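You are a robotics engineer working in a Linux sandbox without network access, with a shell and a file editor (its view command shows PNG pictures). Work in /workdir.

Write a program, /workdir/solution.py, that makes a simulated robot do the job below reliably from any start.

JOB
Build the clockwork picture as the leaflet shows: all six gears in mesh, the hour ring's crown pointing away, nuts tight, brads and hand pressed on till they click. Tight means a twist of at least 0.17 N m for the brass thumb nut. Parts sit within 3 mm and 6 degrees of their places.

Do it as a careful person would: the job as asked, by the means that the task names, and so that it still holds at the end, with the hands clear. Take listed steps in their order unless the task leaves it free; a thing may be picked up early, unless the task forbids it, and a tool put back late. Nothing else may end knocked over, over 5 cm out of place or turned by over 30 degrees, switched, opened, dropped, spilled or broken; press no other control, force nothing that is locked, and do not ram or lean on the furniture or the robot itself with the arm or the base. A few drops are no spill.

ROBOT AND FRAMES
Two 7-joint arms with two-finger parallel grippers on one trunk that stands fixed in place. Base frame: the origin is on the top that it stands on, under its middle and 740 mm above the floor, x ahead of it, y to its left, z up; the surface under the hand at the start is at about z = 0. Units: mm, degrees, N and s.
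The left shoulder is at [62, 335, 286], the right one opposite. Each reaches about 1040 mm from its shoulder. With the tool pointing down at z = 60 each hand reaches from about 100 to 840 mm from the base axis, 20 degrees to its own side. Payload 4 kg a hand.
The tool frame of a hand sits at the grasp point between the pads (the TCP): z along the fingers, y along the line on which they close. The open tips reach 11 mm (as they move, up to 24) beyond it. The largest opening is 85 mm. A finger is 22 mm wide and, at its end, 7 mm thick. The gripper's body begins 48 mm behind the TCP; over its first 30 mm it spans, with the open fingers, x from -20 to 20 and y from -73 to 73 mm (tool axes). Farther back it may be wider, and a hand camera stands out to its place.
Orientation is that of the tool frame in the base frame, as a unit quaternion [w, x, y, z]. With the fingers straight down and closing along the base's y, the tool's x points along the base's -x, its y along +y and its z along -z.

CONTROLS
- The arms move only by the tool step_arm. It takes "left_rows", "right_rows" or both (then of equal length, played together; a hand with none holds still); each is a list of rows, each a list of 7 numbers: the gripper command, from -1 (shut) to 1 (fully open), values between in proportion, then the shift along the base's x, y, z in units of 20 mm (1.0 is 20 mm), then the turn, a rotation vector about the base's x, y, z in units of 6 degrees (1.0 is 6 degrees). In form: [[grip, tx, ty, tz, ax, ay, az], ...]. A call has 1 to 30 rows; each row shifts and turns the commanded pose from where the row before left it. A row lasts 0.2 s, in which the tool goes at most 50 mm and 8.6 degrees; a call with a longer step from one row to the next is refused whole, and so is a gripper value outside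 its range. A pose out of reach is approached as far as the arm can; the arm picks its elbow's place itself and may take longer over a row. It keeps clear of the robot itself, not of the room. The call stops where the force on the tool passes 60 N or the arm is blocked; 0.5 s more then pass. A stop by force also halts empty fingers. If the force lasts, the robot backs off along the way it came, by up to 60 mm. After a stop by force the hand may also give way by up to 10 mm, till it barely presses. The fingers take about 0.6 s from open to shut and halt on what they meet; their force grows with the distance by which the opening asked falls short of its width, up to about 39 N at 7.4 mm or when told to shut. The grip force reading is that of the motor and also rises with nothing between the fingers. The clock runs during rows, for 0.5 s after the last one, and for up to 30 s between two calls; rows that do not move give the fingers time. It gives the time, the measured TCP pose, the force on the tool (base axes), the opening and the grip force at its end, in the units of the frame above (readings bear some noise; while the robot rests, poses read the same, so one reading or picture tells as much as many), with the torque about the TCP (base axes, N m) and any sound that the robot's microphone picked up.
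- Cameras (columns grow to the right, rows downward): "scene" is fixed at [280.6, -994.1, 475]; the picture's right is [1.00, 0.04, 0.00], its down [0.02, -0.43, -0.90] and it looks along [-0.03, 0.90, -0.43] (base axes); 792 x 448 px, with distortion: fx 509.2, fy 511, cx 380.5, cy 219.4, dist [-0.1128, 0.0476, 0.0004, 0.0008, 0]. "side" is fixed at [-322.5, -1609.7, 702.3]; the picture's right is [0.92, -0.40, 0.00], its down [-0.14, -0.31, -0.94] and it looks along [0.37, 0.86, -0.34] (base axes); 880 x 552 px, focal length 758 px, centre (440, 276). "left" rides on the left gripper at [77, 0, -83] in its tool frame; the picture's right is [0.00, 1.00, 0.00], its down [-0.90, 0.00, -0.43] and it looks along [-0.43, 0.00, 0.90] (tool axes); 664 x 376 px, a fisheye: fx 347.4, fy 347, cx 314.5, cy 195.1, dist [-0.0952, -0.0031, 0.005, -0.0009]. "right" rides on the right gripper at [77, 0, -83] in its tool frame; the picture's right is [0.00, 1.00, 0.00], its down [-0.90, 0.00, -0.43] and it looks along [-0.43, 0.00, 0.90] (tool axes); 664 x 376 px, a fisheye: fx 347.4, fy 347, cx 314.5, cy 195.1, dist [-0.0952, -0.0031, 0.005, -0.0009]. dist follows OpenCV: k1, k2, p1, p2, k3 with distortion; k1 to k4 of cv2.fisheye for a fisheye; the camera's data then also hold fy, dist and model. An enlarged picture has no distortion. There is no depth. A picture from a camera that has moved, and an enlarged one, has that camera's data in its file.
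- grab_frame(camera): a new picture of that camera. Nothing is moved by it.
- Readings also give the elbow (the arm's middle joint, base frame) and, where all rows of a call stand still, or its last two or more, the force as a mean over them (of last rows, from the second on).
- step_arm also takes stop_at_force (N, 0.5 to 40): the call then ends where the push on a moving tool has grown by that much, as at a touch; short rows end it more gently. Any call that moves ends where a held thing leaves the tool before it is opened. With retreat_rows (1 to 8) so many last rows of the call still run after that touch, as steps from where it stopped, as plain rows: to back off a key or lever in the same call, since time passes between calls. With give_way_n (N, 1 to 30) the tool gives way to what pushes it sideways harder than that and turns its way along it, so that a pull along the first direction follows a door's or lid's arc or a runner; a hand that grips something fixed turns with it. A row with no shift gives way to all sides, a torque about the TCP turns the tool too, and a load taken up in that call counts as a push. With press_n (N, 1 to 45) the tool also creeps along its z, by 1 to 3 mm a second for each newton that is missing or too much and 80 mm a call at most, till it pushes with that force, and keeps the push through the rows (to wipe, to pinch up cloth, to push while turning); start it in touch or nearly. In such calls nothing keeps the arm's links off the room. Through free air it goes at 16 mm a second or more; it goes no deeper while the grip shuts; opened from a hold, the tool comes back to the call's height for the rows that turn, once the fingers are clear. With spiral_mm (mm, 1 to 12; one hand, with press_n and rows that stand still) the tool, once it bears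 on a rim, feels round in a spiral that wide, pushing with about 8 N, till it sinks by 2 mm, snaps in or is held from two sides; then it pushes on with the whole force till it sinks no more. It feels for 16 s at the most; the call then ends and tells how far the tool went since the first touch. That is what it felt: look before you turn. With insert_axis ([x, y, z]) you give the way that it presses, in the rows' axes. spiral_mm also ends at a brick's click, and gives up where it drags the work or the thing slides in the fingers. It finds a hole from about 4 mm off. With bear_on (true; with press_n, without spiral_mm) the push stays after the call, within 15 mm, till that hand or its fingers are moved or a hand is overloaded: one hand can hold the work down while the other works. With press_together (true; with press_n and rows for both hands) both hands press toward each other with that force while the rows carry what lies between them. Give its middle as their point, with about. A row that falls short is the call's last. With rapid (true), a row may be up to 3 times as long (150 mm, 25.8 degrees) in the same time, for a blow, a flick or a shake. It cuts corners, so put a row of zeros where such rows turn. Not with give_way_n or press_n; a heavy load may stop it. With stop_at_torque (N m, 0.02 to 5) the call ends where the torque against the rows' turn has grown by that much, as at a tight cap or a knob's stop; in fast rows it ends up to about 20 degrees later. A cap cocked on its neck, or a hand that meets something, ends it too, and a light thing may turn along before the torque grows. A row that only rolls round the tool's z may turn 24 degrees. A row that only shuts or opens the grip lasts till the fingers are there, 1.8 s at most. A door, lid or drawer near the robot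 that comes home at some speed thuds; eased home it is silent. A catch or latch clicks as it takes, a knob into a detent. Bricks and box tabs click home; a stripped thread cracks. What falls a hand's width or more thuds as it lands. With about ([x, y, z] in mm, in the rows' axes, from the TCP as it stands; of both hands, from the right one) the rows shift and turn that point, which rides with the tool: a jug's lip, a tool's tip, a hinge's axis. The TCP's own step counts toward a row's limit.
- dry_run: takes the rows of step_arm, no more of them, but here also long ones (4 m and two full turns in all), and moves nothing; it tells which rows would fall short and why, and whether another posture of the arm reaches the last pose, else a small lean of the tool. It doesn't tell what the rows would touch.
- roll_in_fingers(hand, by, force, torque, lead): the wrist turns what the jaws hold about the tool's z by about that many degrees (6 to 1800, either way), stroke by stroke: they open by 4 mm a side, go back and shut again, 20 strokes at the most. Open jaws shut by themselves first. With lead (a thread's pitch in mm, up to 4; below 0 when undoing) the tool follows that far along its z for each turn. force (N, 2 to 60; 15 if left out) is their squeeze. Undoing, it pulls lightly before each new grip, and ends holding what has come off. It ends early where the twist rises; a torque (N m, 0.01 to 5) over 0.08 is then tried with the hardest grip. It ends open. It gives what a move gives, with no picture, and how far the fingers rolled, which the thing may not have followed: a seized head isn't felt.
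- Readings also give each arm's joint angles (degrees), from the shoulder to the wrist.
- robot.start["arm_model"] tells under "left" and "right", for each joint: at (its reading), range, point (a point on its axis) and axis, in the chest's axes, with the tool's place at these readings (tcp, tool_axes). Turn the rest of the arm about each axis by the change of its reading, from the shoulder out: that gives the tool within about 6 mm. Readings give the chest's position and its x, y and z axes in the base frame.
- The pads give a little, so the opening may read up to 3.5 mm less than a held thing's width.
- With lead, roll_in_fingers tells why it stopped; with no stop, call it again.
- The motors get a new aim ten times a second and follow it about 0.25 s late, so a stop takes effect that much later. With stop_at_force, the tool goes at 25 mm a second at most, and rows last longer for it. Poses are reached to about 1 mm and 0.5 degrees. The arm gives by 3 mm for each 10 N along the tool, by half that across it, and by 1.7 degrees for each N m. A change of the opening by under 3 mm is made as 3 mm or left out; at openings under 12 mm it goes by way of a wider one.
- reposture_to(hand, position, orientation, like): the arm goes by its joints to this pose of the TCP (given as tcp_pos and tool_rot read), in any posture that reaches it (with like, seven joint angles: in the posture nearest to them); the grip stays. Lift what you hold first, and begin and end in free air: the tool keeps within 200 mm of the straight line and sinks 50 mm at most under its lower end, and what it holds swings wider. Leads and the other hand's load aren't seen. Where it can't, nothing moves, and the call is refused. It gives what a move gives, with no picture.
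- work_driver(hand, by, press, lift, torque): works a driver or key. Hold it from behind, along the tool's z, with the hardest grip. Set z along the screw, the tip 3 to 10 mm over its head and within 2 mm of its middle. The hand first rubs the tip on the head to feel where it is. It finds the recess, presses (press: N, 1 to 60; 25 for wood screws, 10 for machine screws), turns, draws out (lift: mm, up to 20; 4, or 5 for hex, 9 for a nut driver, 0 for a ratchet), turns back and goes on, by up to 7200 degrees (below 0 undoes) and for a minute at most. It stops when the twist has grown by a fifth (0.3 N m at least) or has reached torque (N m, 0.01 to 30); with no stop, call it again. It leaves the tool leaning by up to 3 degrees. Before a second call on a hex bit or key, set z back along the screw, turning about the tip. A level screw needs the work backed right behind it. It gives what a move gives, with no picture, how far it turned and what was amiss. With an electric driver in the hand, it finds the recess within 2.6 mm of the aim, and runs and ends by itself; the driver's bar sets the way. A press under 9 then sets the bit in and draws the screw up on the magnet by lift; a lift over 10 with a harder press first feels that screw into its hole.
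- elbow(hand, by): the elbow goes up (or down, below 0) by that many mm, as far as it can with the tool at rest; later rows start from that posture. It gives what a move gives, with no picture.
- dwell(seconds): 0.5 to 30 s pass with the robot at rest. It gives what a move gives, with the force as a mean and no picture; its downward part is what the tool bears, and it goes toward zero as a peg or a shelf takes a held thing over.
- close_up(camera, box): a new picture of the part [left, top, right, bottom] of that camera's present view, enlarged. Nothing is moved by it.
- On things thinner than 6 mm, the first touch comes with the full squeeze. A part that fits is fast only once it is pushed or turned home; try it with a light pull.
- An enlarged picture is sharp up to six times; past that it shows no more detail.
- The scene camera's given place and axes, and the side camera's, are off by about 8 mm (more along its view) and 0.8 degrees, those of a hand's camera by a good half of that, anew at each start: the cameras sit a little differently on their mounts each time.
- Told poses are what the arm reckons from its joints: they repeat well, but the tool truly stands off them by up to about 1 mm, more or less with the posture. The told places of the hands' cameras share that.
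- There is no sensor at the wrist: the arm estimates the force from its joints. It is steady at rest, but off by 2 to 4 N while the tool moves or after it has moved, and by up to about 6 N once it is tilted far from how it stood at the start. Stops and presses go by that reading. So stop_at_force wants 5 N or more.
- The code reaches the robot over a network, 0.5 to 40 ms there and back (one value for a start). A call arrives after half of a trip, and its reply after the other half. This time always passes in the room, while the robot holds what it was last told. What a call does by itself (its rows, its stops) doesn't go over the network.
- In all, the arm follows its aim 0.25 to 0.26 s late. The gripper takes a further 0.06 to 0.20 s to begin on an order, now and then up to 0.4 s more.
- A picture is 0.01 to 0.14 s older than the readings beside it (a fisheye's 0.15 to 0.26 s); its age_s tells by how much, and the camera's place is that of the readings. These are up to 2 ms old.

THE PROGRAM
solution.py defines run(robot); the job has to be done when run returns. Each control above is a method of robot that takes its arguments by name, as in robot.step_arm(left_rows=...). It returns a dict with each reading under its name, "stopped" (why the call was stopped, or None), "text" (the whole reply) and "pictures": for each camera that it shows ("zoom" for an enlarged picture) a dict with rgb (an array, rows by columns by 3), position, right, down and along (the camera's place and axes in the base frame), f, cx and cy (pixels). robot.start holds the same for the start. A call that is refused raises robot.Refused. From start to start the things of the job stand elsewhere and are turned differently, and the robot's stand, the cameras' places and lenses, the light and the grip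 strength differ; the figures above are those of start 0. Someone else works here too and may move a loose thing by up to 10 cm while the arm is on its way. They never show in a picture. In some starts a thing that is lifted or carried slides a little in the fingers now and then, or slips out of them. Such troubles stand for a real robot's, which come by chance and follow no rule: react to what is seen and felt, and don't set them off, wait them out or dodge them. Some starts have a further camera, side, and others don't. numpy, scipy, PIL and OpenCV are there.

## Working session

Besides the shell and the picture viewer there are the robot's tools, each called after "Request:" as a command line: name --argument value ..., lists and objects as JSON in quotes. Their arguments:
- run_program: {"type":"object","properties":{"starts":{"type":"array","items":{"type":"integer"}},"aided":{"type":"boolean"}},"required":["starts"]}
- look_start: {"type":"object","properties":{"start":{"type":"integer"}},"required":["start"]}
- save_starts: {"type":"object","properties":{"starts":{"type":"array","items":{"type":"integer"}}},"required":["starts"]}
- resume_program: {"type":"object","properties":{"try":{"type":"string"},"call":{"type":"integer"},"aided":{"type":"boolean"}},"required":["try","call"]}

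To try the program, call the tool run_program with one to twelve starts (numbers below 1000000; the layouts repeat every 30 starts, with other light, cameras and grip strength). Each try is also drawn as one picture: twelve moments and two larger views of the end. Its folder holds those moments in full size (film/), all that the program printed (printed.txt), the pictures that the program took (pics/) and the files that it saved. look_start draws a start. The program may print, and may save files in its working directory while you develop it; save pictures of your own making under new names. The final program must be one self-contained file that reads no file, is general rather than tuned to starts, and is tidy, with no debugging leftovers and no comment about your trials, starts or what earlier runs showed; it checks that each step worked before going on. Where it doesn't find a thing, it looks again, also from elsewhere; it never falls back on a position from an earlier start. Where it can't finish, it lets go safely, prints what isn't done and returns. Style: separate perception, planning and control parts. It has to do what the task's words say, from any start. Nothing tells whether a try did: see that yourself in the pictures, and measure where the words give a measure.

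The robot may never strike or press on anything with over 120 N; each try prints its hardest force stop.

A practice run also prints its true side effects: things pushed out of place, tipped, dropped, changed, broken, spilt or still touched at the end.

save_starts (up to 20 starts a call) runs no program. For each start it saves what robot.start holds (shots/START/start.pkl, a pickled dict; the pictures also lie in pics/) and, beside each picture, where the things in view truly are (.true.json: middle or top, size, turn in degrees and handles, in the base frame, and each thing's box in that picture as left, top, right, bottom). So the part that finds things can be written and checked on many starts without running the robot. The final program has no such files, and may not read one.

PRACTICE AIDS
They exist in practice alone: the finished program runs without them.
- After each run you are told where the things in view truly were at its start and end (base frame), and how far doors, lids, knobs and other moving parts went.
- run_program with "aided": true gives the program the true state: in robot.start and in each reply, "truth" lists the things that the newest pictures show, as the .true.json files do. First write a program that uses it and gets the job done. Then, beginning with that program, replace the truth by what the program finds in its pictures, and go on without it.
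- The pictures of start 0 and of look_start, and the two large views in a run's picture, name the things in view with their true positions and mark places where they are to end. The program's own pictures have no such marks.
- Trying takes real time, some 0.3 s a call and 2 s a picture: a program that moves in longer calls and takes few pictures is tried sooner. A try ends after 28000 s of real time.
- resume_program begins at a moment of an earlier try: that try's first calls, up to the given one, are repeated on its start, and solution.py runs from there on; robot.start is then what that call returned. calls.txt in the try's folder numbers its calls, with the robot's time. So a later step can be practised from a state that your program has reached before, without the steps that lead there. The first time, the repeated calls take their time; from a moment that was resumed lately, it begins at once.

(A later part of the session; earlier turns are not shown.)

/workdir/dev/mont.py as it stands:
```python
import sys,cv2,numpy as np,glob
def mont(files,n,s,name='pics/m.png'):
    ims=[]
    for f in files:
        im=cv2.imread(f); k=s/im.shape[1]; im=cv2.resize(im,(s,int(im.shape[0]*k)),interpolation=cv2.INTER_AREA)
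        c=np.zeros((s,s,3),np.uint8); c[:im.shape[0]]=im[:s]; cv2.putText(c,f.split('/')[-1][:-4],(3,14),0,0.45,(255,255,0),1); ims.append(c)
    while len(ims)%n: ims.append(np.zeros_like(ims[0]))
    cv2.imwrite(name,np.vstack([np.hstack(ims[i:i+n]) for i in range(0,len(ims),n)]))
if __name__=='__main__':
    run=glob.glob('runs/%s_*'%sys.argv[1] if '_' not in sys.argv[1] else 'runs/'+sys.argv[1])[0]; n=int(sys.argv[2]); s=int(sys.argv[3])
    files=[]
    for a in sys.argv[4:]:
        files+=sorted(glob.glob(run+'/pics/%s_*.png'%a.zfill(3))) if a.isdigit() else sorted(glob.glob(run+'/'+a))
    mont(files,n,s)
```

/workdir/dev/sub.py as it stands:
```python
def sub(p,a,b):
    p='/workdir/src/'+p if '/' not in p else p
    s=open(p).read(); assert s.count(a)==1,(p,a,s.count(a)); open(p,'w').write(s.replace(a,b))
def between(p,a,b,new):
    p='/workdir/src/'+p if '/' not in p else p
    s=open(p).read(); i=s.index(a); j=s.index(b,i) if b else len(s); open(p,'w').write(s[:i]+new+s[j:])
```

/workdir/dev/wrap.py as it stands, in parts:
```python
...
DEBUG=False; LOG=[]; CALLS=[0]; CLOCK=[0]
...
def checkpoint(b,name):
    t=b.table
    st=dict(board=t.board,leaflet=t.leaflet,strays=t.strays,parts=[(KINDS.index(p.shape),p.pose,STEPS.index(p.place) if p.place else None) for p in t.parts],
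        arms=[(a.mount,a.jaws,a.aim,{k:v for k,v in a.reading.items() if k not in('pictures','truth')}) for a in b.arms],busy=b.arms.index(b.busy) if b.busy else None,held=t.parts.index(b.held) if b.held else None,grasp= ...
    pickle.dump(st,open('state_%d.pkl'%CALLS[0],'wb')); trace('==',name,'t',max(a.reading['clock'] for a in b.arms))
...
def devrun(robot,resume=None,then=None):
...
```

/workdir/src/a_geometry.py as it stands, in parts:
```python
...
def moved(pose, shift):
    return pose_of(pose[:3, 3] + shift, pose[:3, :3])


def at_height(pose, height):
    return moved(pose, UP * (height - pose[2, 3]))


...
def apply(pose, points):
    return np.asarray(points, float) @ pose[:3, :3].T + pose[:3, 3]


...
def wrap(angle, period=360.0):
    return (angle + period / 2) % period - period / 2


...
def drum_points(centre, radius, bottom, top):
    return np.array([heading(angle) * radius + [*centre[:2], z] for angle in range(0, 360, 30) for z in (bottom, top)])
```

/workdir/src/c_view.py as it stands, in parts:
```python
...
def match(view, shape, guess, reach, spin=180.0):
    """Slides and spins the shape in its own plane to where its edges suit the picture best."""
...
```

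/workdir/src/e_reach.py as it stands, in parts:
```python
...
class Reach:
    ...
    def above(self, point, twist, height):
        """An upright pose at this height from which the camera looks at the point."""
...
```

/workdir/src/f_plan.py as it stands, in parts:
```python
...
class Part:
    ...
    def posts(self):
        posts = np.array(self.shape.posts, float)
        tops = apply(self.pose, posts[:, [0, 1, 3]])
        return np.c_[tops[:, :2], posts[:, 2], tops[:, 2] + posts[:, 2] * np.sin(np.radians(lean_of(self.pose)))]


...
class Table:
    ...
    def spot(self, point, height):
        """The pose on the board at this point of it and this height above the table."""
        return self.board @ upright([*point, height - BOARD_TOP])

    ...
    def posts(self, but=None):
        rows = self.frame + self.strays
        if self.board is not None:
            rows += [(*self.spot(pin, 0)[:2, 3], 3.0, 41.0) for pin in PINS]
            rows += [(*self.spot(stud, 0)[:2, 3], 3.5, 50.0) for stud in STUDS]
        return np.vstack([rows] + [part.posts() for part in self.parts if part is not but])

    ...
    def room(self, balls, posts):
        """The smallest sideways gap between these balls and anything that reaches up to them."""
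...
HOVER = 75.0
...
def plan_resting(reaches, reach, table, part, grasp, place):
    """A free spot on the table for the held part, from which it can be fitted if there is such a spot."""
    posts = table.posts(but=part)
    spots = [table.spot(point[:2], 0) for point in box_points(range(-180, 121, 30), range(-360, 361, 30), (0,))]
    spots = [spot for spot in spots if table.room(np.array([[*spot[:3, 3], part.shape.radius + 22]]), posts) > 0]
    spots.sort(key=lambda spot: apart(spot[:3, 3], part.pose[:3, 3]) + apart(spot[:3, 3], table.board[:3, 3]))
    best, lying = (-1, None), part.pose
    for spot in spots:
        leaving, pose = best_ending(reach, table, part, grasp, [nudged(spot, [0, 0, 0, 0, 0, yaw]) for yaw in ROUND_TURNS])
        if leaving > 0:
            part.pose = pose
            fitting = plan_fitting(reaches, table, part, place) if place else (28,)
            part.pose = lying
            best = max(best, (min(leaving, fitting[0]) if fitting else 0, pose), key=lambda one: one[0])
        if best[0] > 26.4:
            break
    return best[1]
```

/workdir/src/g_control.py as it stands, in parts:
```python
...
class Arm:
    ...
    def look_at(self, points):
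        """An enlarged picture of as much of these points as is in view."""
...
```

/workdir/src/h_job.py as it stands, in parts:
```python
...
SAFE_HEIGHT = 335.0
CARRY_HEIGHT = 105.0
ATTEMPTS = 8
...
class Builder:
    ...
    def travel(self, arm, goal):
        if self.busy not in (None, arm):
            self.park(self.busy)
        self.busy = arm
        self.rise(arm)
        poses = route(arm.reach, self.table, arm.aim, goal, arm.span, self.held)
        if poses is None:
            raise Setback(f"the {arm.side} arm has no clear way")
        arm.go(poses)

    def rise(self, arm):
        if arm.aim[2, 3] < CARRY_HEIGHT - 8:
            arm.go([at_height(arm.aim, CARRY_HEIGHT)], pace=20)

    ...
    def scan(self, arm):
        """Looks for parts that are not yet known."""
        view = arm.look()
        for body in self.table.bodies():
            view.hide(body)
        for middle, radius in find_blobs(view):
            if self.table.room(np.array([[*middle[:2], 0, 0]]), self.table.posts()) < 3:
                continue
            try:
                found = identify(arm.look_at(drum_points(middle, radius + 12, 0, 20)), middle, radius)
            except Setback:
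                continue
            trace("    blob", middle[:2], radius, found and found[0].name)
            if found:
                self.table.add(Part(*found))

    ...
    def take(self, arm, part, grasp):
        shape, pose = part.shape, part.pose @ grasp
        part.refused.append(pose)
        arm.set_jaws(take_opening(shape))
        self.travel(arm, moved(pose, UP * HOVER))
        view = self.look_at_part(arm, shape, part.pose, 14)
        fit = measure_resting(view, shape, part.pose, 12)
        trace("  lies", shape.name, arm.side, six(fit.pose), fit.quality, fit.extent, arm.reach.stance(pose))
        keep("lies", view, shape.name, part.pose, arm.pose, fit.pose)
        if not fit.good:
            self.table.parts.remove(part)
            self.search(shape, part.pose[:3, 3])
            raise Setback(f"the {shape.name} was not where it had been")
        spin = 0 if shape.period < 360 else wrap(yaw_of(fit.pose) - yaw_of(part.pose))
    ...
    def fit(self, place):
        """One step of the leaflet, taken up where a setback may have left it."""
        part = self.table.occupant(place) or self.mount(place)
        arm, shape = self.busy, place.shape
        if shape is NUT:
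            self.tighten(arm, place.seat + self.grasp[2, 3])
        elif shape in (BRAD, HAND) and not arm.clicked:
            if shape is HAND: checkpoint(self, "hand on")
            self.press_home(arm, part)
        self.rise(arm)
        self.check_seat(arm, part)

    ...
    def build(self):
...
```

View /workdir/pics/m.png

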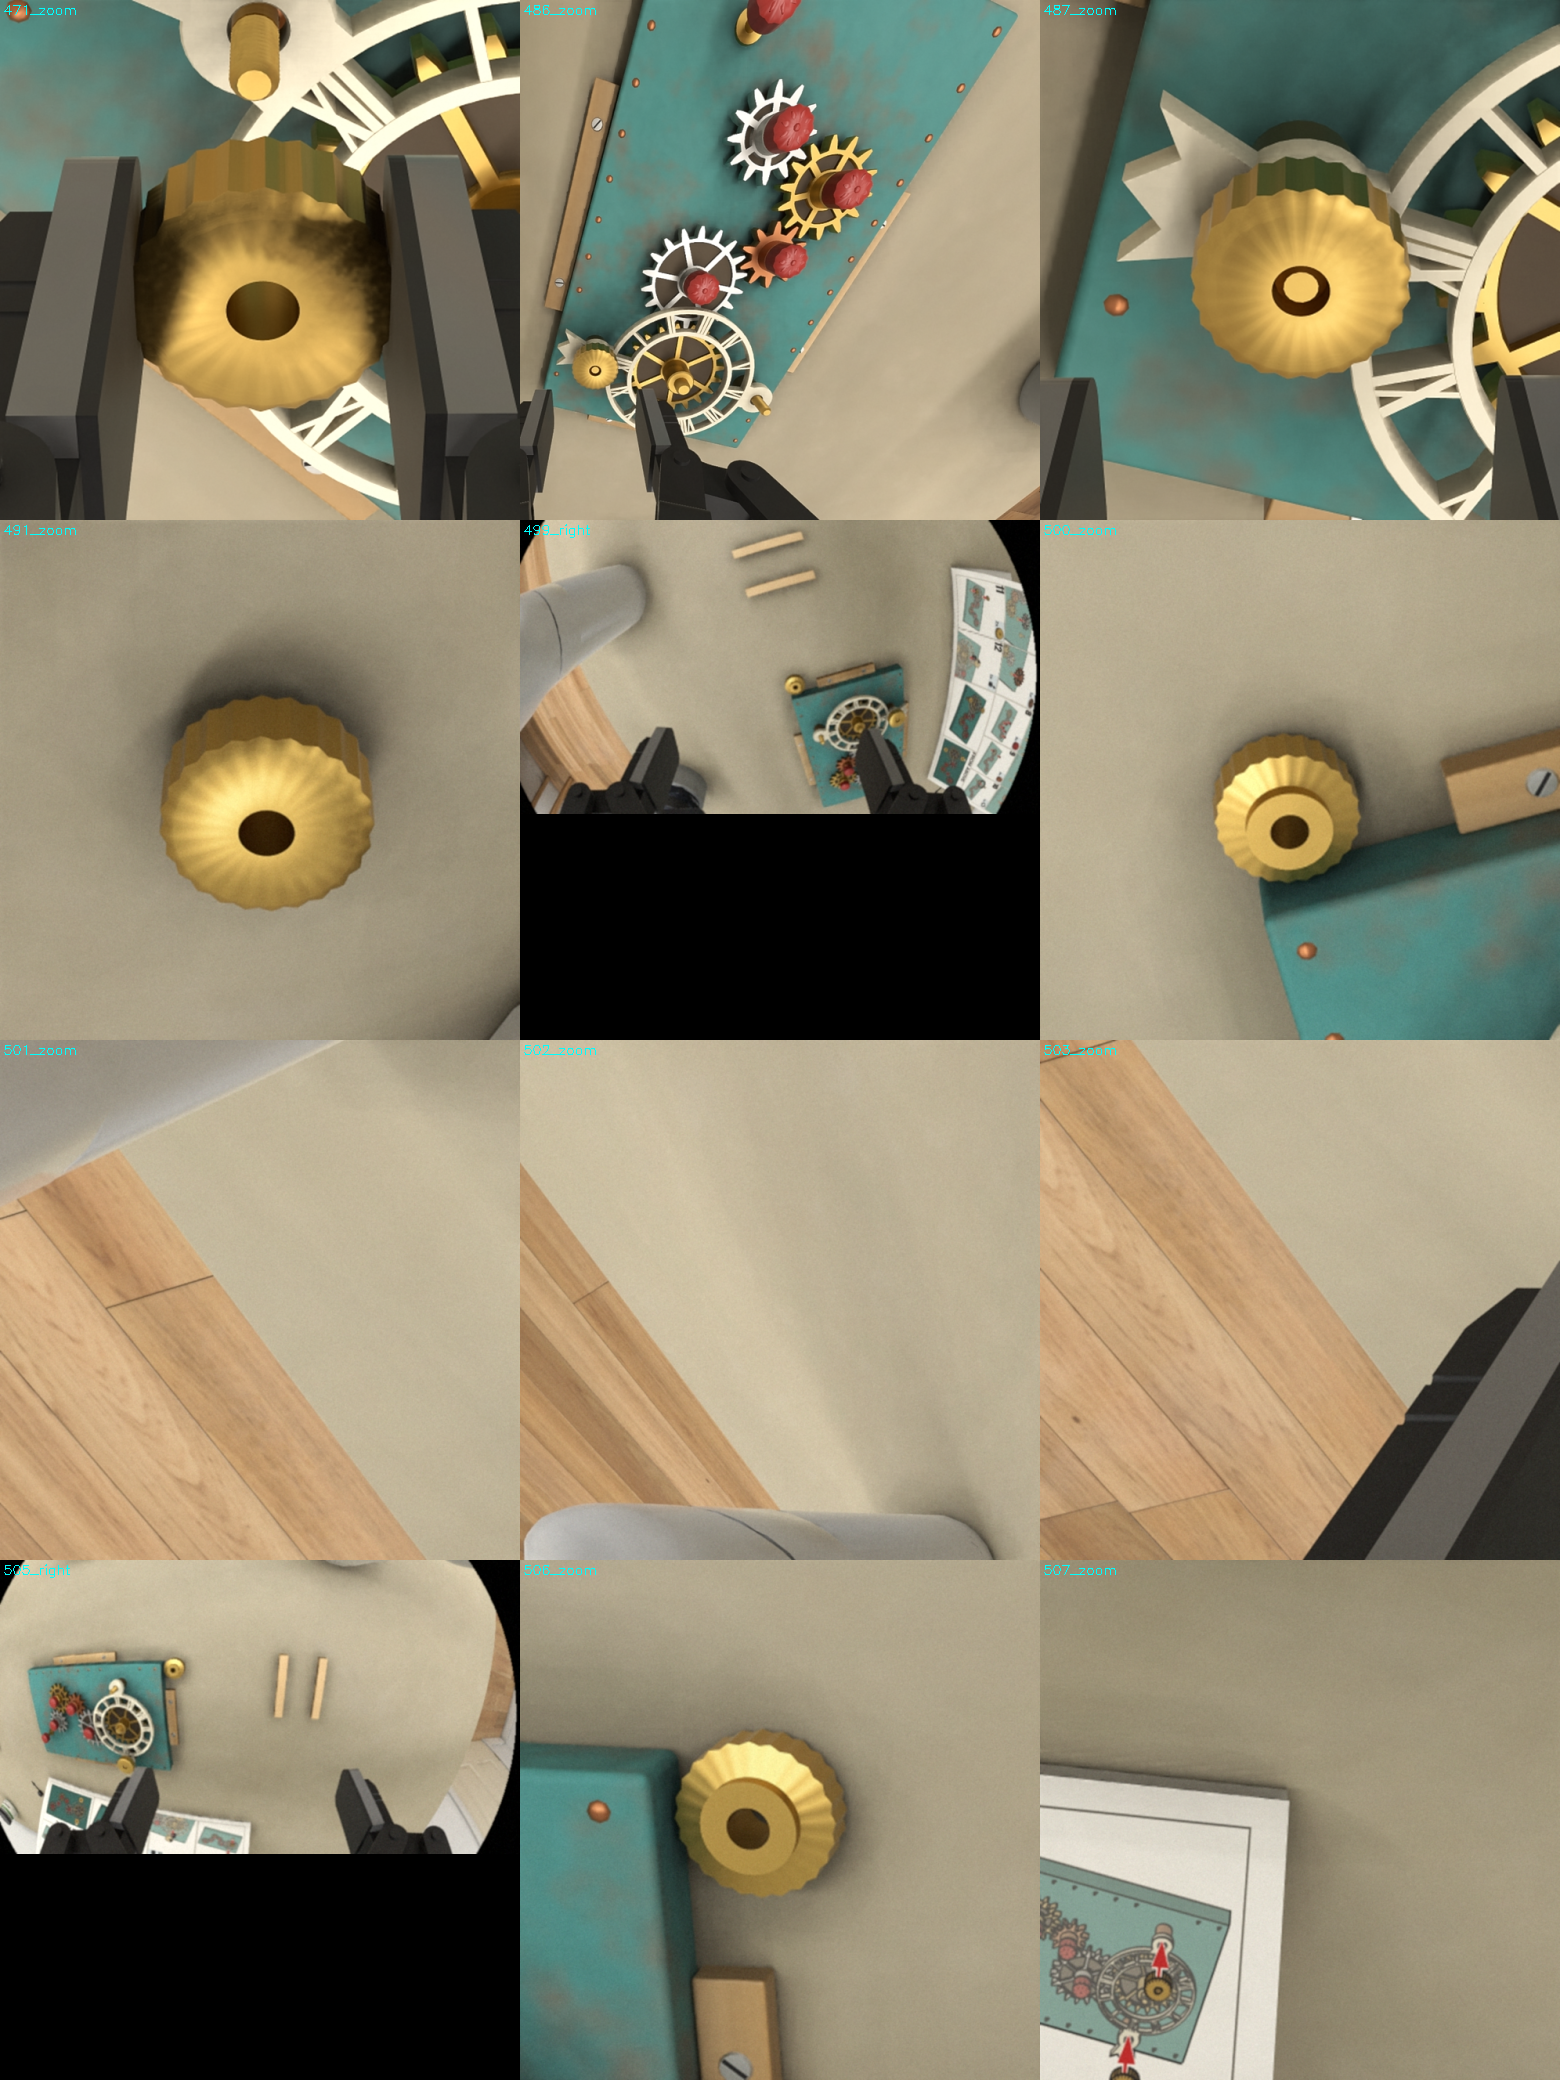

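```bash
cd /workdir; cat > solution.py <<'E'
exec(open('/workdir/dev/wrap.py').read())
def go(b):
    b.done.append(STEPS[15]); b.build()
    arm=b.busy
    for tw in (0,70,-70):
        b.travel(arm,arm.reach.above(b.table.spot(PINS[0],40)[:3,3],tw,110)); arm.look_at(apply(b.table.spot(PINS[0],40),drum_points((0,0),40,0,14)))
def run(robot): devrun(robot,('021',433),go)
E
```

```text
(no output)
```

Request:
resume_program --try "021_start6" --call 433 --aided true

```text
start 6: the program ran to its end; ended at 1072 s after 46 calls; force stops 0; side effects: none; picture: runs/022_start6/film.png
truly, at the start (base frame, mm): largest brass gear middle [393.0, 180.0, 14.0], turned 87.0 degrees; large pewter gear middle [130.0, -422.0, 7.0], turned -96.0 degrees; smallest copper gear middle [478.0, 289.0, 7.0], turned 115.0 degrees; medium brass gear middle [284.0, -259.0, 7.0], turned -104.0 degrees; small pewter gear middle [102.0, -225.0, 7.0], turned 19.0 degrees; broad copper gear middle [415.0, -400.0, 7.0], turned -42.0 degrees; copper spacer middle [97.0, 62.0, 7.0], turned -79.0 degrees; copper spacer middle [407.0, 397.0, 7.0], turned -131.0 degrees; hour ring middle [265.0, 302.0, 12.0], turned 0.0 degrees; enamel brad middle [155.0, -121.0, 6.0], turned -3.0 degrees; enamel brad middle [107.0, -113.0, 6.0], turned 136.0 degrees; enamel brad middle [242.0, -187.0, 6.0], turned -6.0 degrees; enamel brad middle [152.0, -41.0, 6.0], turned 146.0 degrees; enamel brad middle [438.0, -8.0, 6.0], turned -83.0 degrees; brass thumb nut middle [183.0, 14.0, 7.0], turned -132.0 degrees; brass thumb nut middle [159.0, 327.0, 7.0], turned -108.0 degrees
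truly, at the end (base frame, mm): largest brass gear middle [315.0, 72.0, 34.0], turned 163.0 degrees; large pewter gear middle [327.0, 16.0, 27.0], turned -56.0 degrees; smallest copper gear middle [292.0, -9.0, 27.0], turned -106.0 degrees; medium brass gear middle [283.0, -44.0, 27.0], turned -91.0 degrees; small pewter gear middle [320.0, -57.0, 27.0], turned -70.0 degrees; broad copper gear middle [416.0, -400.0, 7.0], turned -28.0 degrees; copper spacer middle [262.0, 73.0, 25.0], turned 11.0 degrees; copper spacer middle [368.0, 73.0, 25.0], turned -26.0 degrees; hour ring middle [322.0, 72.0, 34.0], turned -91.0 degrees; enamel brad middle [282.0, -44.0, 40.0], turned 90.0 degrees; enamel brad middle [292.0, -9.0, 40.0], turned -120.0 degrees; enamel brad middle [347.0, -91.0, 40.0], turned 120.0 degrees; enamel brad middle [327.0, 16.0, 40.0], turned 165.0 degrees; enamel brad middle [320.0, -57.0, 40.0], turned 135.0 degrees; brass thumb nut middle [368.0, 72.0, 44.0], turned 144.0 degrees; brass thumb nut middle [159.0, 327.0, 7.0], turned -108.0 degrees
[435] == step 16 clock hand t 976.1
[438]   lies clock hand right [ 536.99 -243.27   -0.     -0.03    0.02 -143.41] 0.87 0.75 [  -0.64  416.47   34.69 -122.36   20.  ]
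[440]     feel [-0.17  0.14  0.21] [-1.2, -0.8, -0.5] None
[441]   opening 15.9 [-0.17  0.14  0.21]
[446]     feel [0.15 0.48 2.1 ] [-1.3, 0.1, 3.8] None
[452]   lies clock hand left [136.06  93.     0.02   0.    -0.01  60.82] 0.78 0.67 [-72.52 250.81  51.1  142.52   0.  ]
[454]     feel [ 0.14  0.3  -0.22] [-0.4, 0.6, -0.9] None
[455]   opening 15.6 [ 0.24  0.2  -0.22]
[456]   held [-0.35 -0.22 26.67] [-0.63  0.28 -0.1  -0.01  0.03  0.18] 0.76 0.51
[459]   board [315.52   0.99  17.83   0.04  -0.01   0.04]
[460]   held [-0.98  0.06 26.57] [ 0.05 -0.26 -0.66 -0.01  0.27 -0.22] 0.85 0.55
[462]     feel [ 0.24 -0.59  2.12] [-0.6, 2.2, 5.4] None
[462]   short 1.12
[463] == hand on t 1041.7
[466]     feel [ 0.03 -0.39  3.4 ] [-1.9, 0.1, 1.0] stopped in row 17 (left hand): the force on the tool changed by as muc
[467]     heard snap
[467]   press 25 [ 0.23 -0.29 -0.4 ] [-5.2, 4.7, 25.1]
[468]     again (array([ -0.1,   0. , -10.2]), array([-0.01,  0.11, -0.  ]))
[470]   board [315.66   0.89  17.71   0.06  -0.    -0.01]
[471]   seat [ 0.49 -0.18  0.55  0.05  0.15 -0.35] 0.87 0.71
DONE 17
```

```bash
cd /workdir; ls runs/022_start6/pics | grep png | tr '\n' ' '; python dev/mont.py 022 3 520 $(ls runs/022_start6/pics | grep png | tail -9 | cut -c1-3)
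```

```text
488_zoom.png 489_left.png 490_right.png 493_zoom.png 508_zoom.png 512_zoom.png 515_zoom.png 516_zoom.png 526_zoom.png 527_zoom.png 530_zoom.png 532_zoom.png 535_zoom.png 
```

View /workdir/pics/m.png

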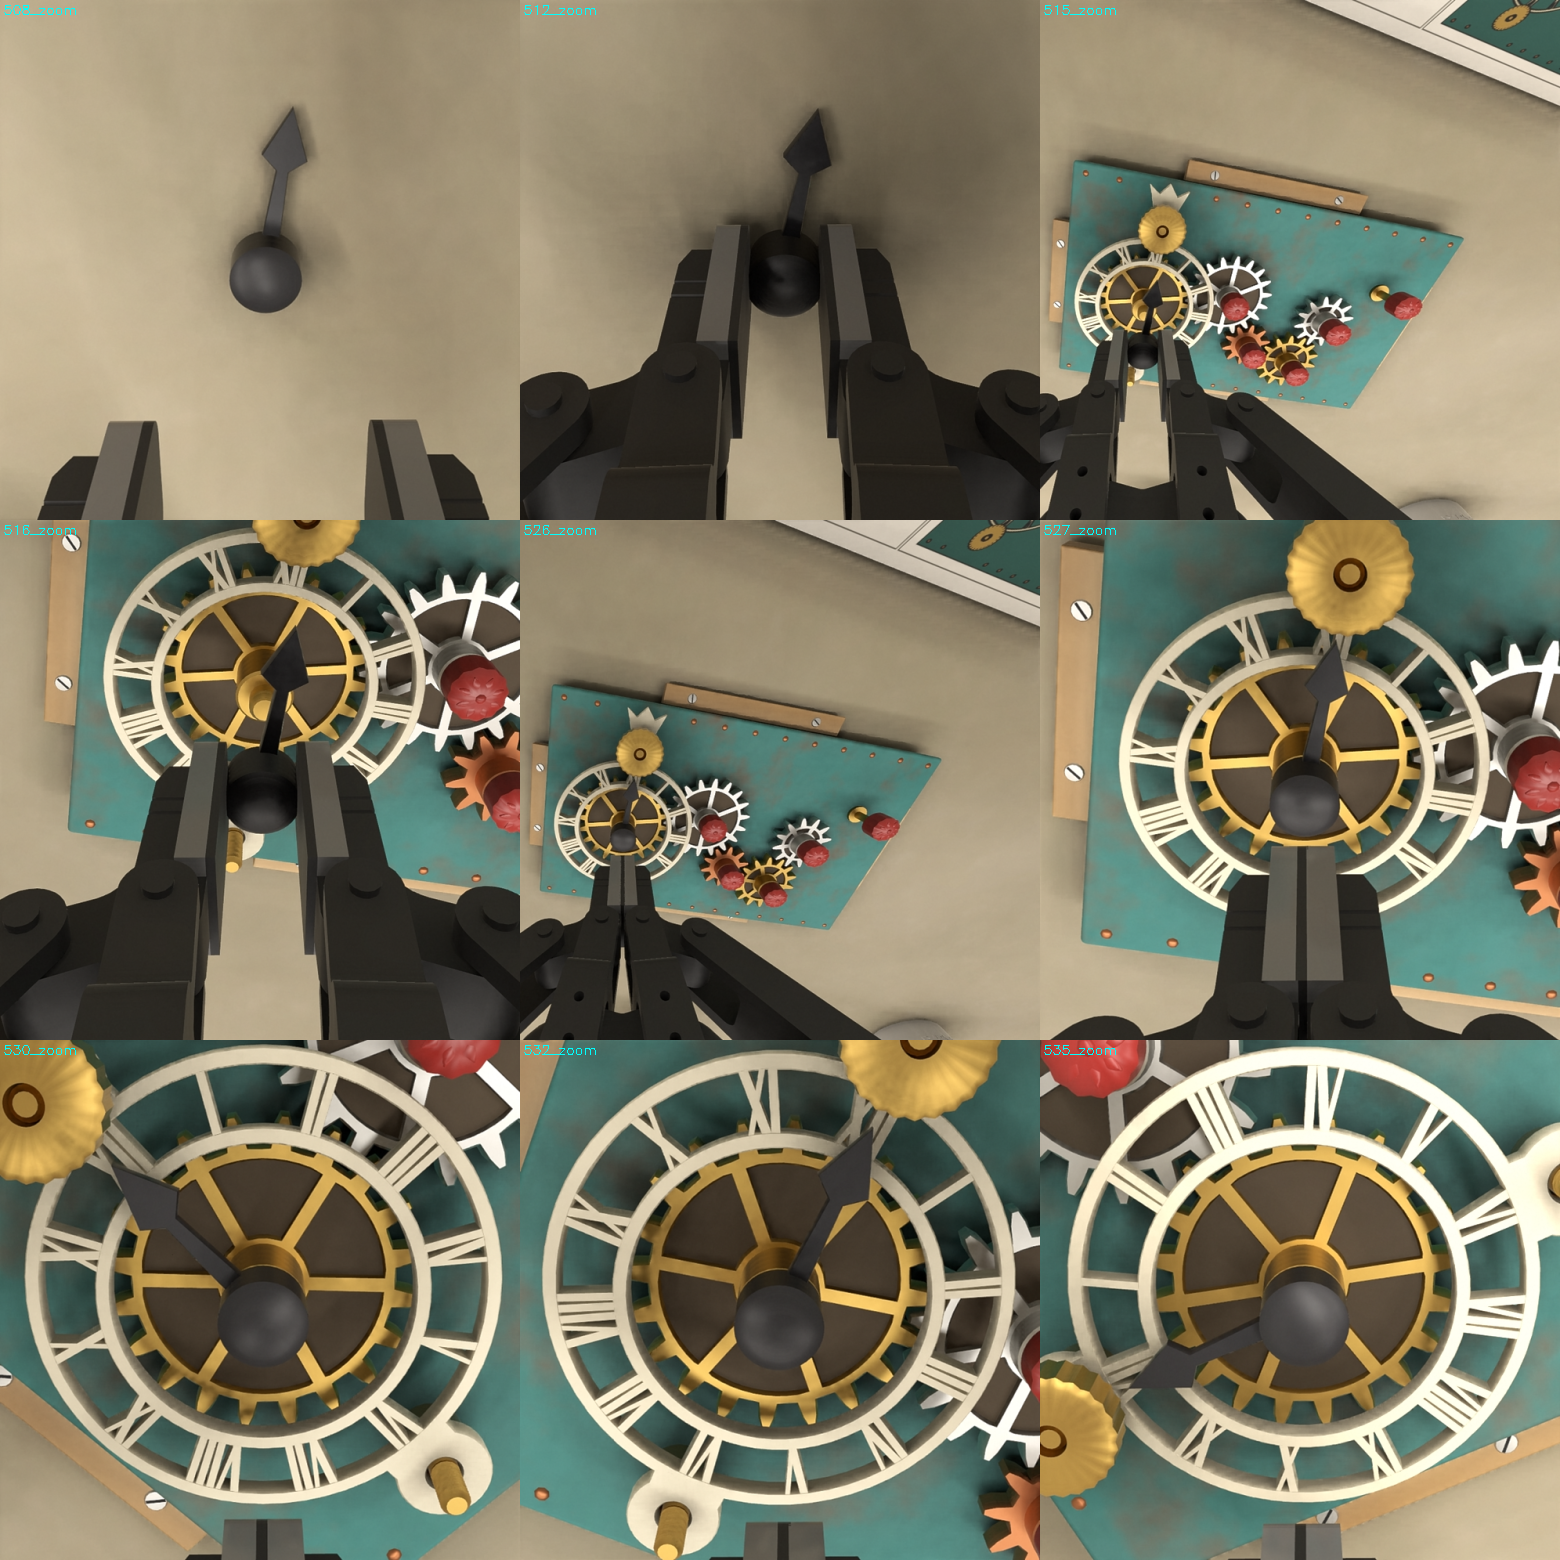

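```bash
cd /workdir; python - <<'E'
exec(open('/workdir/dev/sub.py').read())
sub('h_job.py','CARRY_HEIGHT = 105.0','CARRY_HEIGHT = 92.0')
sub('h_job.py','''        self.travel(arm, moved(pose, UP * HOVER))
        arm.go([moved(pose, UP * 15)], pace=20)''','''        self.travel(arm, at_height(pose, CARRY_HEIGHT))
        arm.go([moved(pose, UP * 15)], pace=20)''')
sub('h_job.py','        arm.go(poses)\n','        arm.go(poses, pace=25 if self.held else 45)\n')
sub('h_job.py','if arm.aim[2, 3] < CARRY_HEIGHT - 8:','if arm.aim[2, 3] < CARRY_HEIGHT - 3:')
sub('h_job.py','            if shape is HAND: checkpoint(self, "hand on")\n','')
sub('h_job.py',"if self.table.room(np.array([[*middle[:2], 0, 0]]), self.table.posts()) < 3:","if middle[0] < 0 or self.table.room(np.array([[*middle[:2], 0, 0]]), self.table.posts()) < 3:")
sub('f_plan.py','        if best[0] > 26.4:','        if best[0] > 17:')
E
cat > dev/build.py <<'E'
"""Concatenates src/ into a self-contained solution.py without the development lines."""
import glob,re,sys
lines=[]
for f in sorted(glob.glob('/workdir/src/*.py')):
    text=open(f).read().strip('\n')
    lines+=[l for l in text.split('\n') if not re.match(r'\s*(trace|keep|checkpoint)\(',l)]+['','']
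text='\n'.join(lines).rstrip('\n')+'\n'
compile(text,'solution.py','exec')
out=sys.argv[1] if len(sys.argv)>1 else '/workdir/solution.py'
open(out,'w').write(text)
print(len(text.split('\n')),'lines; long:',[i+1 for i,l in enumerate(text.split('\n')) if len(l)>120], re.findall(r'trace|keep\(|checkpoint|six\(|DEBUG',text))
E
python dev/build.py /tmp/sol.py
cat > solution.py <<'E'
exec(open('/workdir/dev/wrap.py').read())
def run(robot): devrun(robot)
E
```

```text
1512 lines; long: [852, 976, 1085] []
```

Request:
run_program --starts '[0,1,2,3]' --aided true

```text
start 0: the program crashed; ended at 1717 s after 474 calls; force stops 0; side effects: gc nut0 is still touched; picture: runs/023_start0/film.png
truly, at the start (base frame, mm): largest brass gear middle [491.0, 263.0, 14.0], turned -48.0 degrees; large pewter gear middle [414.0, -395.0, 7.0], turned -113.0 degrees; smallest copper gear middle [270.0, 344.0, 7.0], turned -70.0 degrees; medium brass gear middle [321.0, -429.0, 7.0], turned -7.0 degrees; small pewter gear middle [483.0, -475.0, 7.0], turned -10.0 degrees; broad copper gear middle [124.0, -430.0, 7.0], turned -154.0 degrees; copper spacer middle [365.0, 150.0, 7.0], turned -83.0 degrees; copper spacer middle [390.0, 238.0, 7.0], turned -120.0 degrees; hour ring middle [268.0, 202.0, 12.0], turned -1.0 degrees; enamel brad middle [243.0, -365.0, 6.0], turned -154.0 degrees; enamel brad middle [107.0, -207.0, 6.0], turned -25.0 degrees; enamel brad middle [300.0, -287.0, 6.0], turned -11.0 degrees; enamel brad middle [195.0, -236.0, 6.0], turned -177.0 degrees; enamel brad middle [419.0, 89.0, 6.0], turned -128.0 degrees; brass thumb nut middle [154.0, -18.0, 7.0], turned -128.0 degrees; brass thumb nut middle [128.0, 163.0, 7.0], turned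 22.0 degrees
truly, at the end (base frame, mm): largest brass gear middle [316.0, -28.0, 34.0], turned -114.0 degrees; large pewter gear middle [327.0, -85.0, 27.0], turned 51.0 degrees; smallest copper gear middle [292.0, -109.0, 27.0], turned 131.0 degrees; medium brass gear middle [282.0, -144.0, 27.0], turned 46.0 degrees; small pewter gear middle [320.0, -157.0, 27.0], turned 133.0 degrees; broad copper gear middle [346.0, -191.0, 27.0], turned -90.0 degrees; copper spacer middle [263.0, -27.0, 25.0], turned -114.0 degrees; copper spacer middle [368.0, -28.0, 25.0], turned 2.0 degrees; hour ring middle [322.0, -27.0, 34.0], turned -91.0 degrees; enamel brad middle [346.0, -191.0, 40.0], turned -46.0 degrees; enamel brad middle [292.0, -109.0, 40.0], turned -150.0 degrees; enamel brad middle [320.0, -157.0, 40.0], turned -121.0 degrees; enamel brad middle [282.0, -144.0, 40.0], turned 119.0 degrees; enamel brad middle [327.0, -84.0, 40.0], turned -45.0 degrees; brass thumb nut middle [369.0, -28.0, 44.0], turned -65.0 degrees; brass thumb nut middle [128.0, 163.0, 7.0], turned 22.0 degrees
st at the wrist rose to the torque asked for [ 44.65 432.73  95.59 -57.62  -0.27]
[461]     roll 1440.0 0.3 [369.1 -28.8  74.7] 31.0 1 the grip shut on nothing [ 44.38 431.42  99.   -34.17  -0.1 ]
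[462]     roll 1440.0 0.3 [369.1 -28.8  74.7] 0.0 0 the jaws are shut, and hold nothing [ 44.38 431.42  99.   -34.06  -0.1 ]
Setback: the nut does not come tight
[462] == setback t 1692.6
[463]     roll 1440.0 0.3 [369.1 -28.8  74.7] 0.0 0 the jaws are shut, and hold nothing [ 44.38 431.42  99.   -34.06  -0.1 ]
[464]     roll 1440.0 0.3 [369.1 -28.8  74.7] 0.0 0 the jaws are shut, and hold nothing [ 44.38 431.42  99.   -34.06  -0.1 ]
[465]     roll 1440.0 0.3 [369.1 -28.8  74.7] 0.0 0 the jaws are shut, and hold nothing [ 44.38 431.42  99.   -34.06  -0.1 ]
[466]     roll 1440.0 0.3 [369.1 -28.8  74.7] 0.0 0 the jaws are shut, and hold nothing [ 44.38 431.42  99.   -34.06  -0.1 ]
[467]     roll 1440.0 0.3 [369.1 -28.8  74.7] 0.0 0 the jaws are shut, and hold nothing [ 44.38 431.42  99.   -34.06  -0.1 ]
[468]     roll 1440.0 0.3 [369.1 -28.8  74.7] 0.0 0 the jaws are shut, and hold nothing [ 44.38 431.42  99.   -34.06  -0.1 ]
Setback: the nut does not come tight
[468] == setback t 1704.8
[469]     roll 1440.0 0.3 [369.1 -28.8  74.7] 0.0 0 the jaws are shut, and hold nothing [ 44.38 431.42  99.   -34.06  -0.1 ]
[470]     roll 1440.0 0.3 [369.1 -28.8  74.7] 0.0 0 the jaws are shut, and hold nothing [ 44.38 431.42  99.   -34.06  -0.1 ]
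[471]     roll 1440.0 0.3 [369.1 -28.8  74.7] 0.0 0 the jaws are shut, and hold nothing [ 44.38 431.42  99.   -34.06  -0.1 ]
[472]     roll 1440.0 0.3 [369.1 -28.8  74.7] 0.0 0 the jaws are shut, and hold nothing [ 44.38 431.42  99.   -34.06  -0.1 ]
[473]     roll 1440.0 0.3 [369.1 -28.8  74.7] 0.0 0 the jaws are shut, and hold nothing [ 44.38 431.42  99.   -34.06  -0.1 ]
[474]     roll 1440.0 0.3 [369.1 -28.8  74.7] 0.0 0 the jaws are shut, and hold nothing [ 44.38 431.42  99.   -34.06  -0.1 ]
Setback: the nut does not come tight
[474] == setback t 1716.9
Traceback (most recent call last):
  File "solution.py", line 2, in run
    def run(robot): devrun(robot)
                    ~~~~~~^^^^^^^
  File "<string>", line 45, in devrun
  File "src", line 1501, in build
<run_path>.Setback: the brass thumb nut could not be fitted

start 1: the program crashed; ended at 756 s after 427 calls; force stops 0; side effects: gc ring is still touched; picture: runs/023_start1/film.png
truly, at the start (base frame, mm): largest brass gear middle [428.0, 315.0, 14.0], turned -140.0 degrees; large pewter gear middle [582.0, -130.0, 7.0], turned 47.0 degrees; smallest copper gear middle [279.0, 269.0, 7.0], turned -83.0 degrees; medium brass gear middle [389.0, -339.0, 7.0], turned -51.0 degrees; small pewter gear middle [256.0, -272.0, 7.0], turned 90.0 degrees; broad copper gear middle [327.0, -115.0, 7.0], turned -92.0 degrees; copper spacer middle [117.0, 224.0, 7.0], turned 29.0 degrees; copper spacer middle [421.0, 499.0, 7.0], turned 176.0 degrees; hour ring middle [257.0, 406.0, 12.0], turned -11.0 degrees; enamel brad middle [475.0, -15.0, 6.0], turned 158.0 degrees; enamel brad middle [228.0, -394.0, 6.0], turned -7.0 degrees; enamel brad middle [251.0, -109.0, 6.0], turned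 -120.0 degrees; enamel brad middle [224.0, -64.0, 6.0], turned -168.0 degrees; enamel brad middle [351.0, 404.0, 6.0], turned -12.0 degrees; brass thumb nut middle [126.0, 137.0, 7.0], turned -127.0 degrees; brass thumb nut middle [403.0, 425.0, 7.0], turned 59.0 degrees
truly, at the end (base frame, mm): largest brass gear middle [315.0, 173.0, 34.0], turned -67.0 degrees; large pewter gear middle [327.0, 116.0, 27.0], turned -160.0 degrees; smallest copper gear middle [292.0, 92.0, 27.0], turned -100.0 degrees; medium brass gear middle [283.0, 56.0, 27.0], turned -17.0 degrees; small pewter gear middle [320.0, 43.0, 27.0], turned 172.0 degrees; broad copper gear middle [347.0, 10.0, 27.0], turned -5.0 degrees; copper spacer middle [262.0, 173.0, 25.0], turned 45.0 degrees; copper spacer middle [367.0, 173.0, 25.0], turned -109.0 degrees; hour ring middle [322.0, 173.0, 69.0], turned -90.0 degrees; enamel brad middle [320.0, 43.0, 40.0], turned -90.0 degrees; enamel brad middle [347.0, 10.0, 40.0], turned 75.0 degrees; enamel brad middle [327.0, 116.0, 40.0], turned -15.0 degrees; enamel brad middle [282.0, 56.0, 40.0], turned 165.0 degrees; enamel brad middle [292.0, 91.0, 40.0], turned 0.0 degrees; brass thumb nut middle [126.0, 137.0, 7.0], turned -127.0 degrees; brass thumb nut middle [403.0, 425.0, 7.0], turned 59.0 degrees
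-0.69  8.  ] [2.4, -1.2, -1.0] stopped in row 15 (left hand): the force on the tool changed by as muc
[389]   lies hour ring right [ 286.9  -138.21   -0.19    0.14    0.1   -60.07] 0.88 0.68 [ 50.72 310.52  49.12  69.53   0.  ]
[391]     feel [ 0.19 -0.02  0.17] [0.2, 0.4, 1.4] None
[392]   opening 19.9 [0.19 0.08 0.07]
[393]   held [-57.45  -0.23  25.05] [ 0.   -0.19  0.55  0.06  0.85  0.62] 0.83 0.11
Setback: the hour ring does not show in the fingers
[393] == setback t 694.1
[396]   board [315.21 101.7   17.56   0.21  -0.04   0.12]
[397]   held [-57.45  -0.23  25.05] [-0.35  0.21  0.42 -0.07  0.86  0.66] 0.79 0.1
Setback: the hour ring does not show in the fingers
[397] == setback t 700.9
[400]     feel [0.03 0.16 1.76] [-0.7, -0.8, 3.7] None
[404]   lies hour ring right [ 285.44 -138.44   -0.23    0.25    0.09 -135.11] 0.9 0.69 [ 41.1  353.49  49.12   4.01   0.  ]
[406]     feel [-0.38 -0.24  0.41] [0.4, -0.6, 1.7] None
[407]   opening 19.9 [-0.28 -0.14  0.51]
[408]   held [-57.17   0.28  25.49] [ 0.37 -0.16  0.38  0.04  0.68 -0.01] 0.94 0.12
Setback: the hour ring does not show in the fingers
[408] == setback t 721.5
[411]   board [315.21 101.49  17.64   0.22  -0.04   0.09]
[412]   held [-57.17   0.28  25.49] [ 0.2  -0.06  0.25 -0.02  1.25  0.32] 0.79 0.1
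Setback: the hour ring does not show in the fingers
[412] == setback t 728.7
[415]     feel [0.01 0.12 1.78] [-0.5, -0.1, 3.6] None
[419]   lies hour ring right [ 285.51 -138.62   -0.22    0.21    0.1  -134.64] 0.89 0.68 [ 41.08 353.29  49.12   4.01   0.  ]
[421]     feel [-0.31  0.21  0.5 ] [0.4, -0.4, 1.1] None
[422]   opening 19.9 [-0.31  0.31  0.6 ]
[423]   held [-57.4    0.7   25.73] [ 0.39 -0.61  0.57 -0.02  0.69 -0.1 ] 0.91 0.12
Setback: the hour ring does not show in the fingers
[423] == setback t 749.1
[426]   board [315.03 101.67  17.66   0.18  -0.04   0.1 ]
[427]   held [-57.4    0.7   25.73] [-0.74  0.01  0.96  0.    0.69 -0.22] 0.85 0.11
Setback: the hour ring does not show in the fingers
[427] == setback t 756.3
Traceback (most recent call last):
  File "solution.py", line 2, in run
    def run(robot): devrun(robot)
                    ~~~~~~^^^^^^^
  File "<string>", line 45, in devrun
  File "src", line 1501, in build
<run_path>.Setback: the hour ring could not be fitted

start 2: the program crashed; ended at 833 s after 466 calls; force stops 0; side effects: gc ring is still touched; picture: runs/023_start2/film.png
truly, at the start (base frame, mm): largest brass gear middle [315.0, 161.0, 14.0], turned -93.0 degrees; large pewter gear middle [63.0, -510.0, 7.0], turned 103.0 degrees; smallest copper gear middle [491.0, 229.0, 7.0], turned 167.0 degrees; medium brass gear middle [125.0, -12.0, 7.0], turned -110.0 degrees; small pewter gear middle [302.0, -362.0, 7.0], turned -75.0 degrees; broad copper gear middle [393.0, -456.0, 7.0], turned 180.0 degrees; copper spacer middle [189.0, 74.0, 7.0], turned -156.0 degrees; copper spacer middle [73.0, 101.0, 7.0], turned -109.0 degrees; hour ring middle [215.0, 202.0, 12.0], turned 0.0 degrees; enamel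 brad middle [158.0, -133.0, 6.0], turned -118.0 degrees; enamel brad middle [201.0, -429.0, 6.0], turned 125.0 degrees; enamel brad middle [182.0, -270.0, 6.0], turned 54.0 degrees; enamel brad middle [224.0, -388.0, 6.0], turned 157.0 degrees; enamel brad middle [218.0, 323.0, 6.0], turned 105.0 degrees; brass thumb nut middle [305.0, 269.0, 7.0], turned 99.0 degrees; brass thumb nut middle [421.0, 300.0, 7.0], turned -98.0 degrees
truly, at the end (base frame, mm): largest brass gear middle [265.0, -28.0, 34.0], turned -15.0 degrees; large pewter gear middle [277.0, -85.0, 27.0], turned -138.0 degrees; smallest copper gear middle [242.0, -109.0, 27.0], turned -140.0 degrees; medium brass gear middle [233.0, -145.0, 27.0], turned -144.0 degrees; small pewter gear middle [271.0, -157.0, 27.0], turned 113.0 degrees; broad copper gear middle [297.0, -191.0, 27.0], turned -52.0 degrees; copper spacer middle [319.0, -28.0, 25.0], turned -64.0 degrees; copper spacer middle [212.0, -28.0, 25.0], turned -123.0 degrees; hour ring middle [272.0, -28.0, 70.0], turned -90.0 degrees; enamel brad middle [233.0, -145.0, 40.0], turned -16.0 degrees; enamel brad middle [297.0, -191.0, 40.0], turned -120.0 degrees; enamel brad middle [277.0, -85.0, 40.0], turned 75.0 degrees; enamel brad middle [271.0, -157.0, 40.0], turned -90.0 degrees; enamel brad middle [242.0, -109.0, 40.0], turned 90.0 degrees; brass thumb nut middle [305.0, 269.0, 7.0], turned 99.0 degrees; brass thumb nut middle [421.0, 300.0, 7.0], turned -98.0 degrees
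 -0.7, 0.6] stopped in row 14 (right hand): the force on the tool changed by as mu
[428]   lies hour ring right [ 264.37 -369.68    0.1     0.02    0.13  -15.47] 0.82 0.61 [-11.85 265.79  49.02  -3.21   0.  ]
[430]     feel [-0.49 -0.18 -0.52] [0.6, -1.6, -0.3] None
[431]   opening 20.1 [-0.19 -0.38 -0.22]
[432]   held [-57.41  -0.27  24.73] [-0.2  -0.1  -0.51  0.19 -0.16  0.48] 0.52 0.1
Setback: the hour ring does not show in the fingers
[432] == setback t 769.6
[435]   board [ 264.82 -100.18   18.24   -0.1    -0.03   -0.1 ]
[436]   held [-57.41  -0.27  24.73] [-0.56 -0.52 -0.32  0.11 -0.26  0.61] 0.58 0.12
Setback: the hour ring does not show in the fingers
[436] == setback t 776.8
[439]     feel [ 0.46 -0.38  1.97] [0.3, -0.8, 2.5] None
[443]   lies hour ring right [ 263.93 -370.44    0.08    0.02    0.11  -15.41] 0.8 0.59 [-11.92 265.61  49.02  -3.18   0.  ]
[445]     feel [-0.47 -0.29  0.1 ] [0.8, -2.2, 0.8] None
[446]   opening 20.1 [-0.37 -0.29  0.2 ]
[447]   held [-57.12  -0.23  25.36] [ 0.08 -0.6  -0.74 -0.04 -0.81  0.57] 0.6 0.12
Setback: the hour ring does not show in the fingers
[447] == setback t 797.3
[450]   board [264.92 -99.97  18.36  -0.09  -0.04  -0.09]
[451]   held [-57.12  -0.23  25.36] [-0.38  0.61 -0.13 -0.16 -0.3  -0.7 ] 0.55 0.12
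Setback: the hour ring does not show in the fingers
[451] == setback t 804.5
[454]     feel [0.09 0.01 1.97] [0.7, -0.4, 3.5] None
[458]   lies hour ring right [ 264.34 -369.91    0.06    0.01    0.08  -15.44] 0.81 0.6 [-11.87 265.7   49.02  -3.22   0.  ]
[460]     feel [-0.47  0.41 -0.38] [-0.4, -0.2, -0.3] None
[461]   opening 20.1 [-0.37  0.41 -0.38]
[462]   held [-56.98   0.37  24.66] [ 0.07 -0.68 -0.72 -0.02 -0.97  0.  ] 0.55 0.11
Setback: the hour ring does not show in the fingers
[462] == setback t 825.3
[465]   board [ 264.63 -100.14   18.27   -0.12   -0.03   -0.11]
[466]   held [-56.98   0.37  24.66] [-0.45 -0.32 -0.24 -0.05 -0.92 -0.12] 0.55 0.12
Setback: the hour ring does not show in the fingers
[466] == setback t 832.6
Traceback (most recent call last):
  File "solution.py", line 2, in run
    def run(robot): devrun(robot)
                    ~~~~~~^^^^^^^
  File "<string>", line 45, in devrun
  File "src", line 1501, in build
<run_path>.Setback: the hour ring could not be fitted

start 3: the program crashed; ended at 916 s after 496 calls; force stops 0; side effects: gc ring is still touched; picture: runs/023_start3/film.png
truly, at the start (base frame, mm): largest brass gear middle [360.0, 576.0, 14.0], turned -99.0 degrees; large pewter gear middle [208.0, -110.0, 7.0], turned -30.0 degrees; smallest copper gear middle [148.0, 310.0, 7.0], turned 157.0 degrees; medium brass gear middle [29.0, -151.0, 7.0], turned 118.0 degrees; small pewter gear middle [171.0, -280.0, 7.0], turned -78.0 degrees; broad copper gear middle [304.0, -103.0, 7.0], turned -27.0 degrees; copper spacer middle [278.0, 338.0, 7.0], turned -31.0 degrees; copper spacer middle [98.0, 402.0, 7.0], turned -4.0 degrees; hour ring middle [219.0, 451.0, 12.0], turned 2.0 degrees; enamel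 brad middle [279.0, -178.0, 6.0], turned -165.0 degrees; enamel brad middle [498.0, -51.0, 6.0], turned 175.0 degrees; enamel brad middle [46.0, -242.0, 6.0], turned -48.0 degrees; enamel brad middle [148.0, 22.0, 6.0], turned -15.0 degrees; enamel brad middle [325.0, 434.0, 6.0], turned 163.0 degrees; brass thumb nut middle [115.0, 137.0, 7.0], turned -94.0 degrees; brass thumb nut middle [390.0, 466.0, 7.0], turned -165.0 degrees
truly, at the end (base frame, mm): largest brass gear middle [265.0, 222.0, 34.0], turned 76.0 degrees; large pewter gear middle [277.0, 165.0, 27.0], turned 101.0 degrees; smallest copper gear middle [243.0, 141.0, 27.0], turned -66.0 degrees; medium brass gear middle [233.0, 105.0, 27.0], turned -147.0 degrees; small pewter gear middle [271.0, 93.0, 27.0], turned -93.0 degrees; broad copper gear middle [297.0, 60.0, 27.0], turned -100.0 degrees; copper spacer middle [318.0, 222.0, 25.0], turned 63.0 degrees; copper spacer middle [212.0, 222.0, 25.0], turned -109.0 degrees; hour ring middle [271.0, 222.0, 69.0], turned -90.0 degrees; enamel brad middle [277.0, 166.0, 40.0], turned -30.0 degrees; enamel brad middle [271.0, 93.0, 40.0], turned 90.0 degrees; enamel brad middle [297.0, 59.0, 40.0], turned 165.0 degrees; enamel brad middle [233.0, 105.0, 40.0], turned -60.0 degrees; enamel brad middle [242.0, 141.0, 40.0], turned -135.0 degrees; brass thumb nut middle [115.0, 137.0, 7.0], turned -94.0 degrees; brass thumb nut middle [390.0, 466.0, 7.0], turned -165.0 degrees
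rce on the tool changed by as muc
[458]   lies hour ring right [266.19 -90.05  -0.03   0.05   0.05 -60.02] 0.9 0.55 [ 58.63 339.45  49.02  61.39   0.  ]
[460]     feel [-0.25  0.35 -1.69] [-0.6, -1.3, 0.3] None
[461]   opening 20.0 [-0.45  0.45 -0.79]
[462]   held [-58.14  -0.15  24.08] [ 1.09 -0.28 -0.08  0.04  1.26  0.09] 0.79 0.11
Setback: the hour ring does not show in the fingers
[462] == setback t 853.9
[465]   board [265.81 149.74  17.84   0.02  -0.02   0.04]
[466]   held [-58.14  -0.15  24.08] [ 0.17 -0.21  1.    0.03  0.81  0.02] 0.86 0.12
Setback: the hour ring does not show in the fingers
[466] == setback t 860.7
[469]     feel [ 0.13 -0.2   2.13] [1.1, 1.0, 1.6] stopped in row 16 (right hand): the force on the tool changed by as mu
[473]   lies hour ring right [ 265.97  -90.55   -0.03    0.06    0.01 -134.73] 0.91 0.57 [ 48.69 373.46  49.02  -3.65   0.  ]
[475]     feel [-0.23  0.2   0.21] [-1.6, -0.2, 0.3] None
[476]   opening 20.0 [-0.13  0.3   0.31]
[477]   held [-57.58   0.46  25.32] [ 0.68 -0.3   0.03  0.01  0.71 -0.03] 0.9 0.12
Setback: the hour ring does not show in the fingers
[477] == setback t 881.5
[480]   board [265.52 150.04  18.16   0.02   0.02   0.05]
[481]   held [-57.58   0.46  25.32] [ 0.42  0.11  0.54 -0.08  0.87 -0.26] 0.81 0.11
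Setback: the hour ring does not show in the fingers
[481] == setback t 888.7
[484]     feel [-0.33 -0.04  1.92] [-1.4, -1.3, -0.7] None
[488]   lies hour ring right [ 265.93  -89.9    -0.08    0.1     0.02 -134.35] 0.9 0.59 [ 48.75 373.49  49.02  -3.71   0.  ]
[490]     feel [ 0.08 -0.12  0.96] [1.2, 1.2, 1.4] None
[491]   opening 20.0 [ 0.08 -0.12  1.06]
[492]   held [-57.48  -0.04  25.96] [ 0.29 -0.2   0.2   0.09  0.49  0.25] 0.98 0.13
Setback: the hour ring does not show in the fingers
[492] == setback t 909.2
[495]   board [265.96 149.83  18.19   0.     0.02   0.01]
[496]   held [-57.48  -0.04  25.96] [ 0.14  0.19  0.25 -0.    0.96 -0.06] 0.8 0.1
Setback: the hour ring does not show in the fingers
[496] == setback t 916.4
Traceback (most recent call last):
  File "solution.py", line 2, in run
    def run(robot): devrun(robot)
                    ~~~~~~^^^^^^^
  File "<string>", line 45, in devrun
  File "src", line 1501, in build
<run_path>.Setback: the hour ring could not be fitted
```

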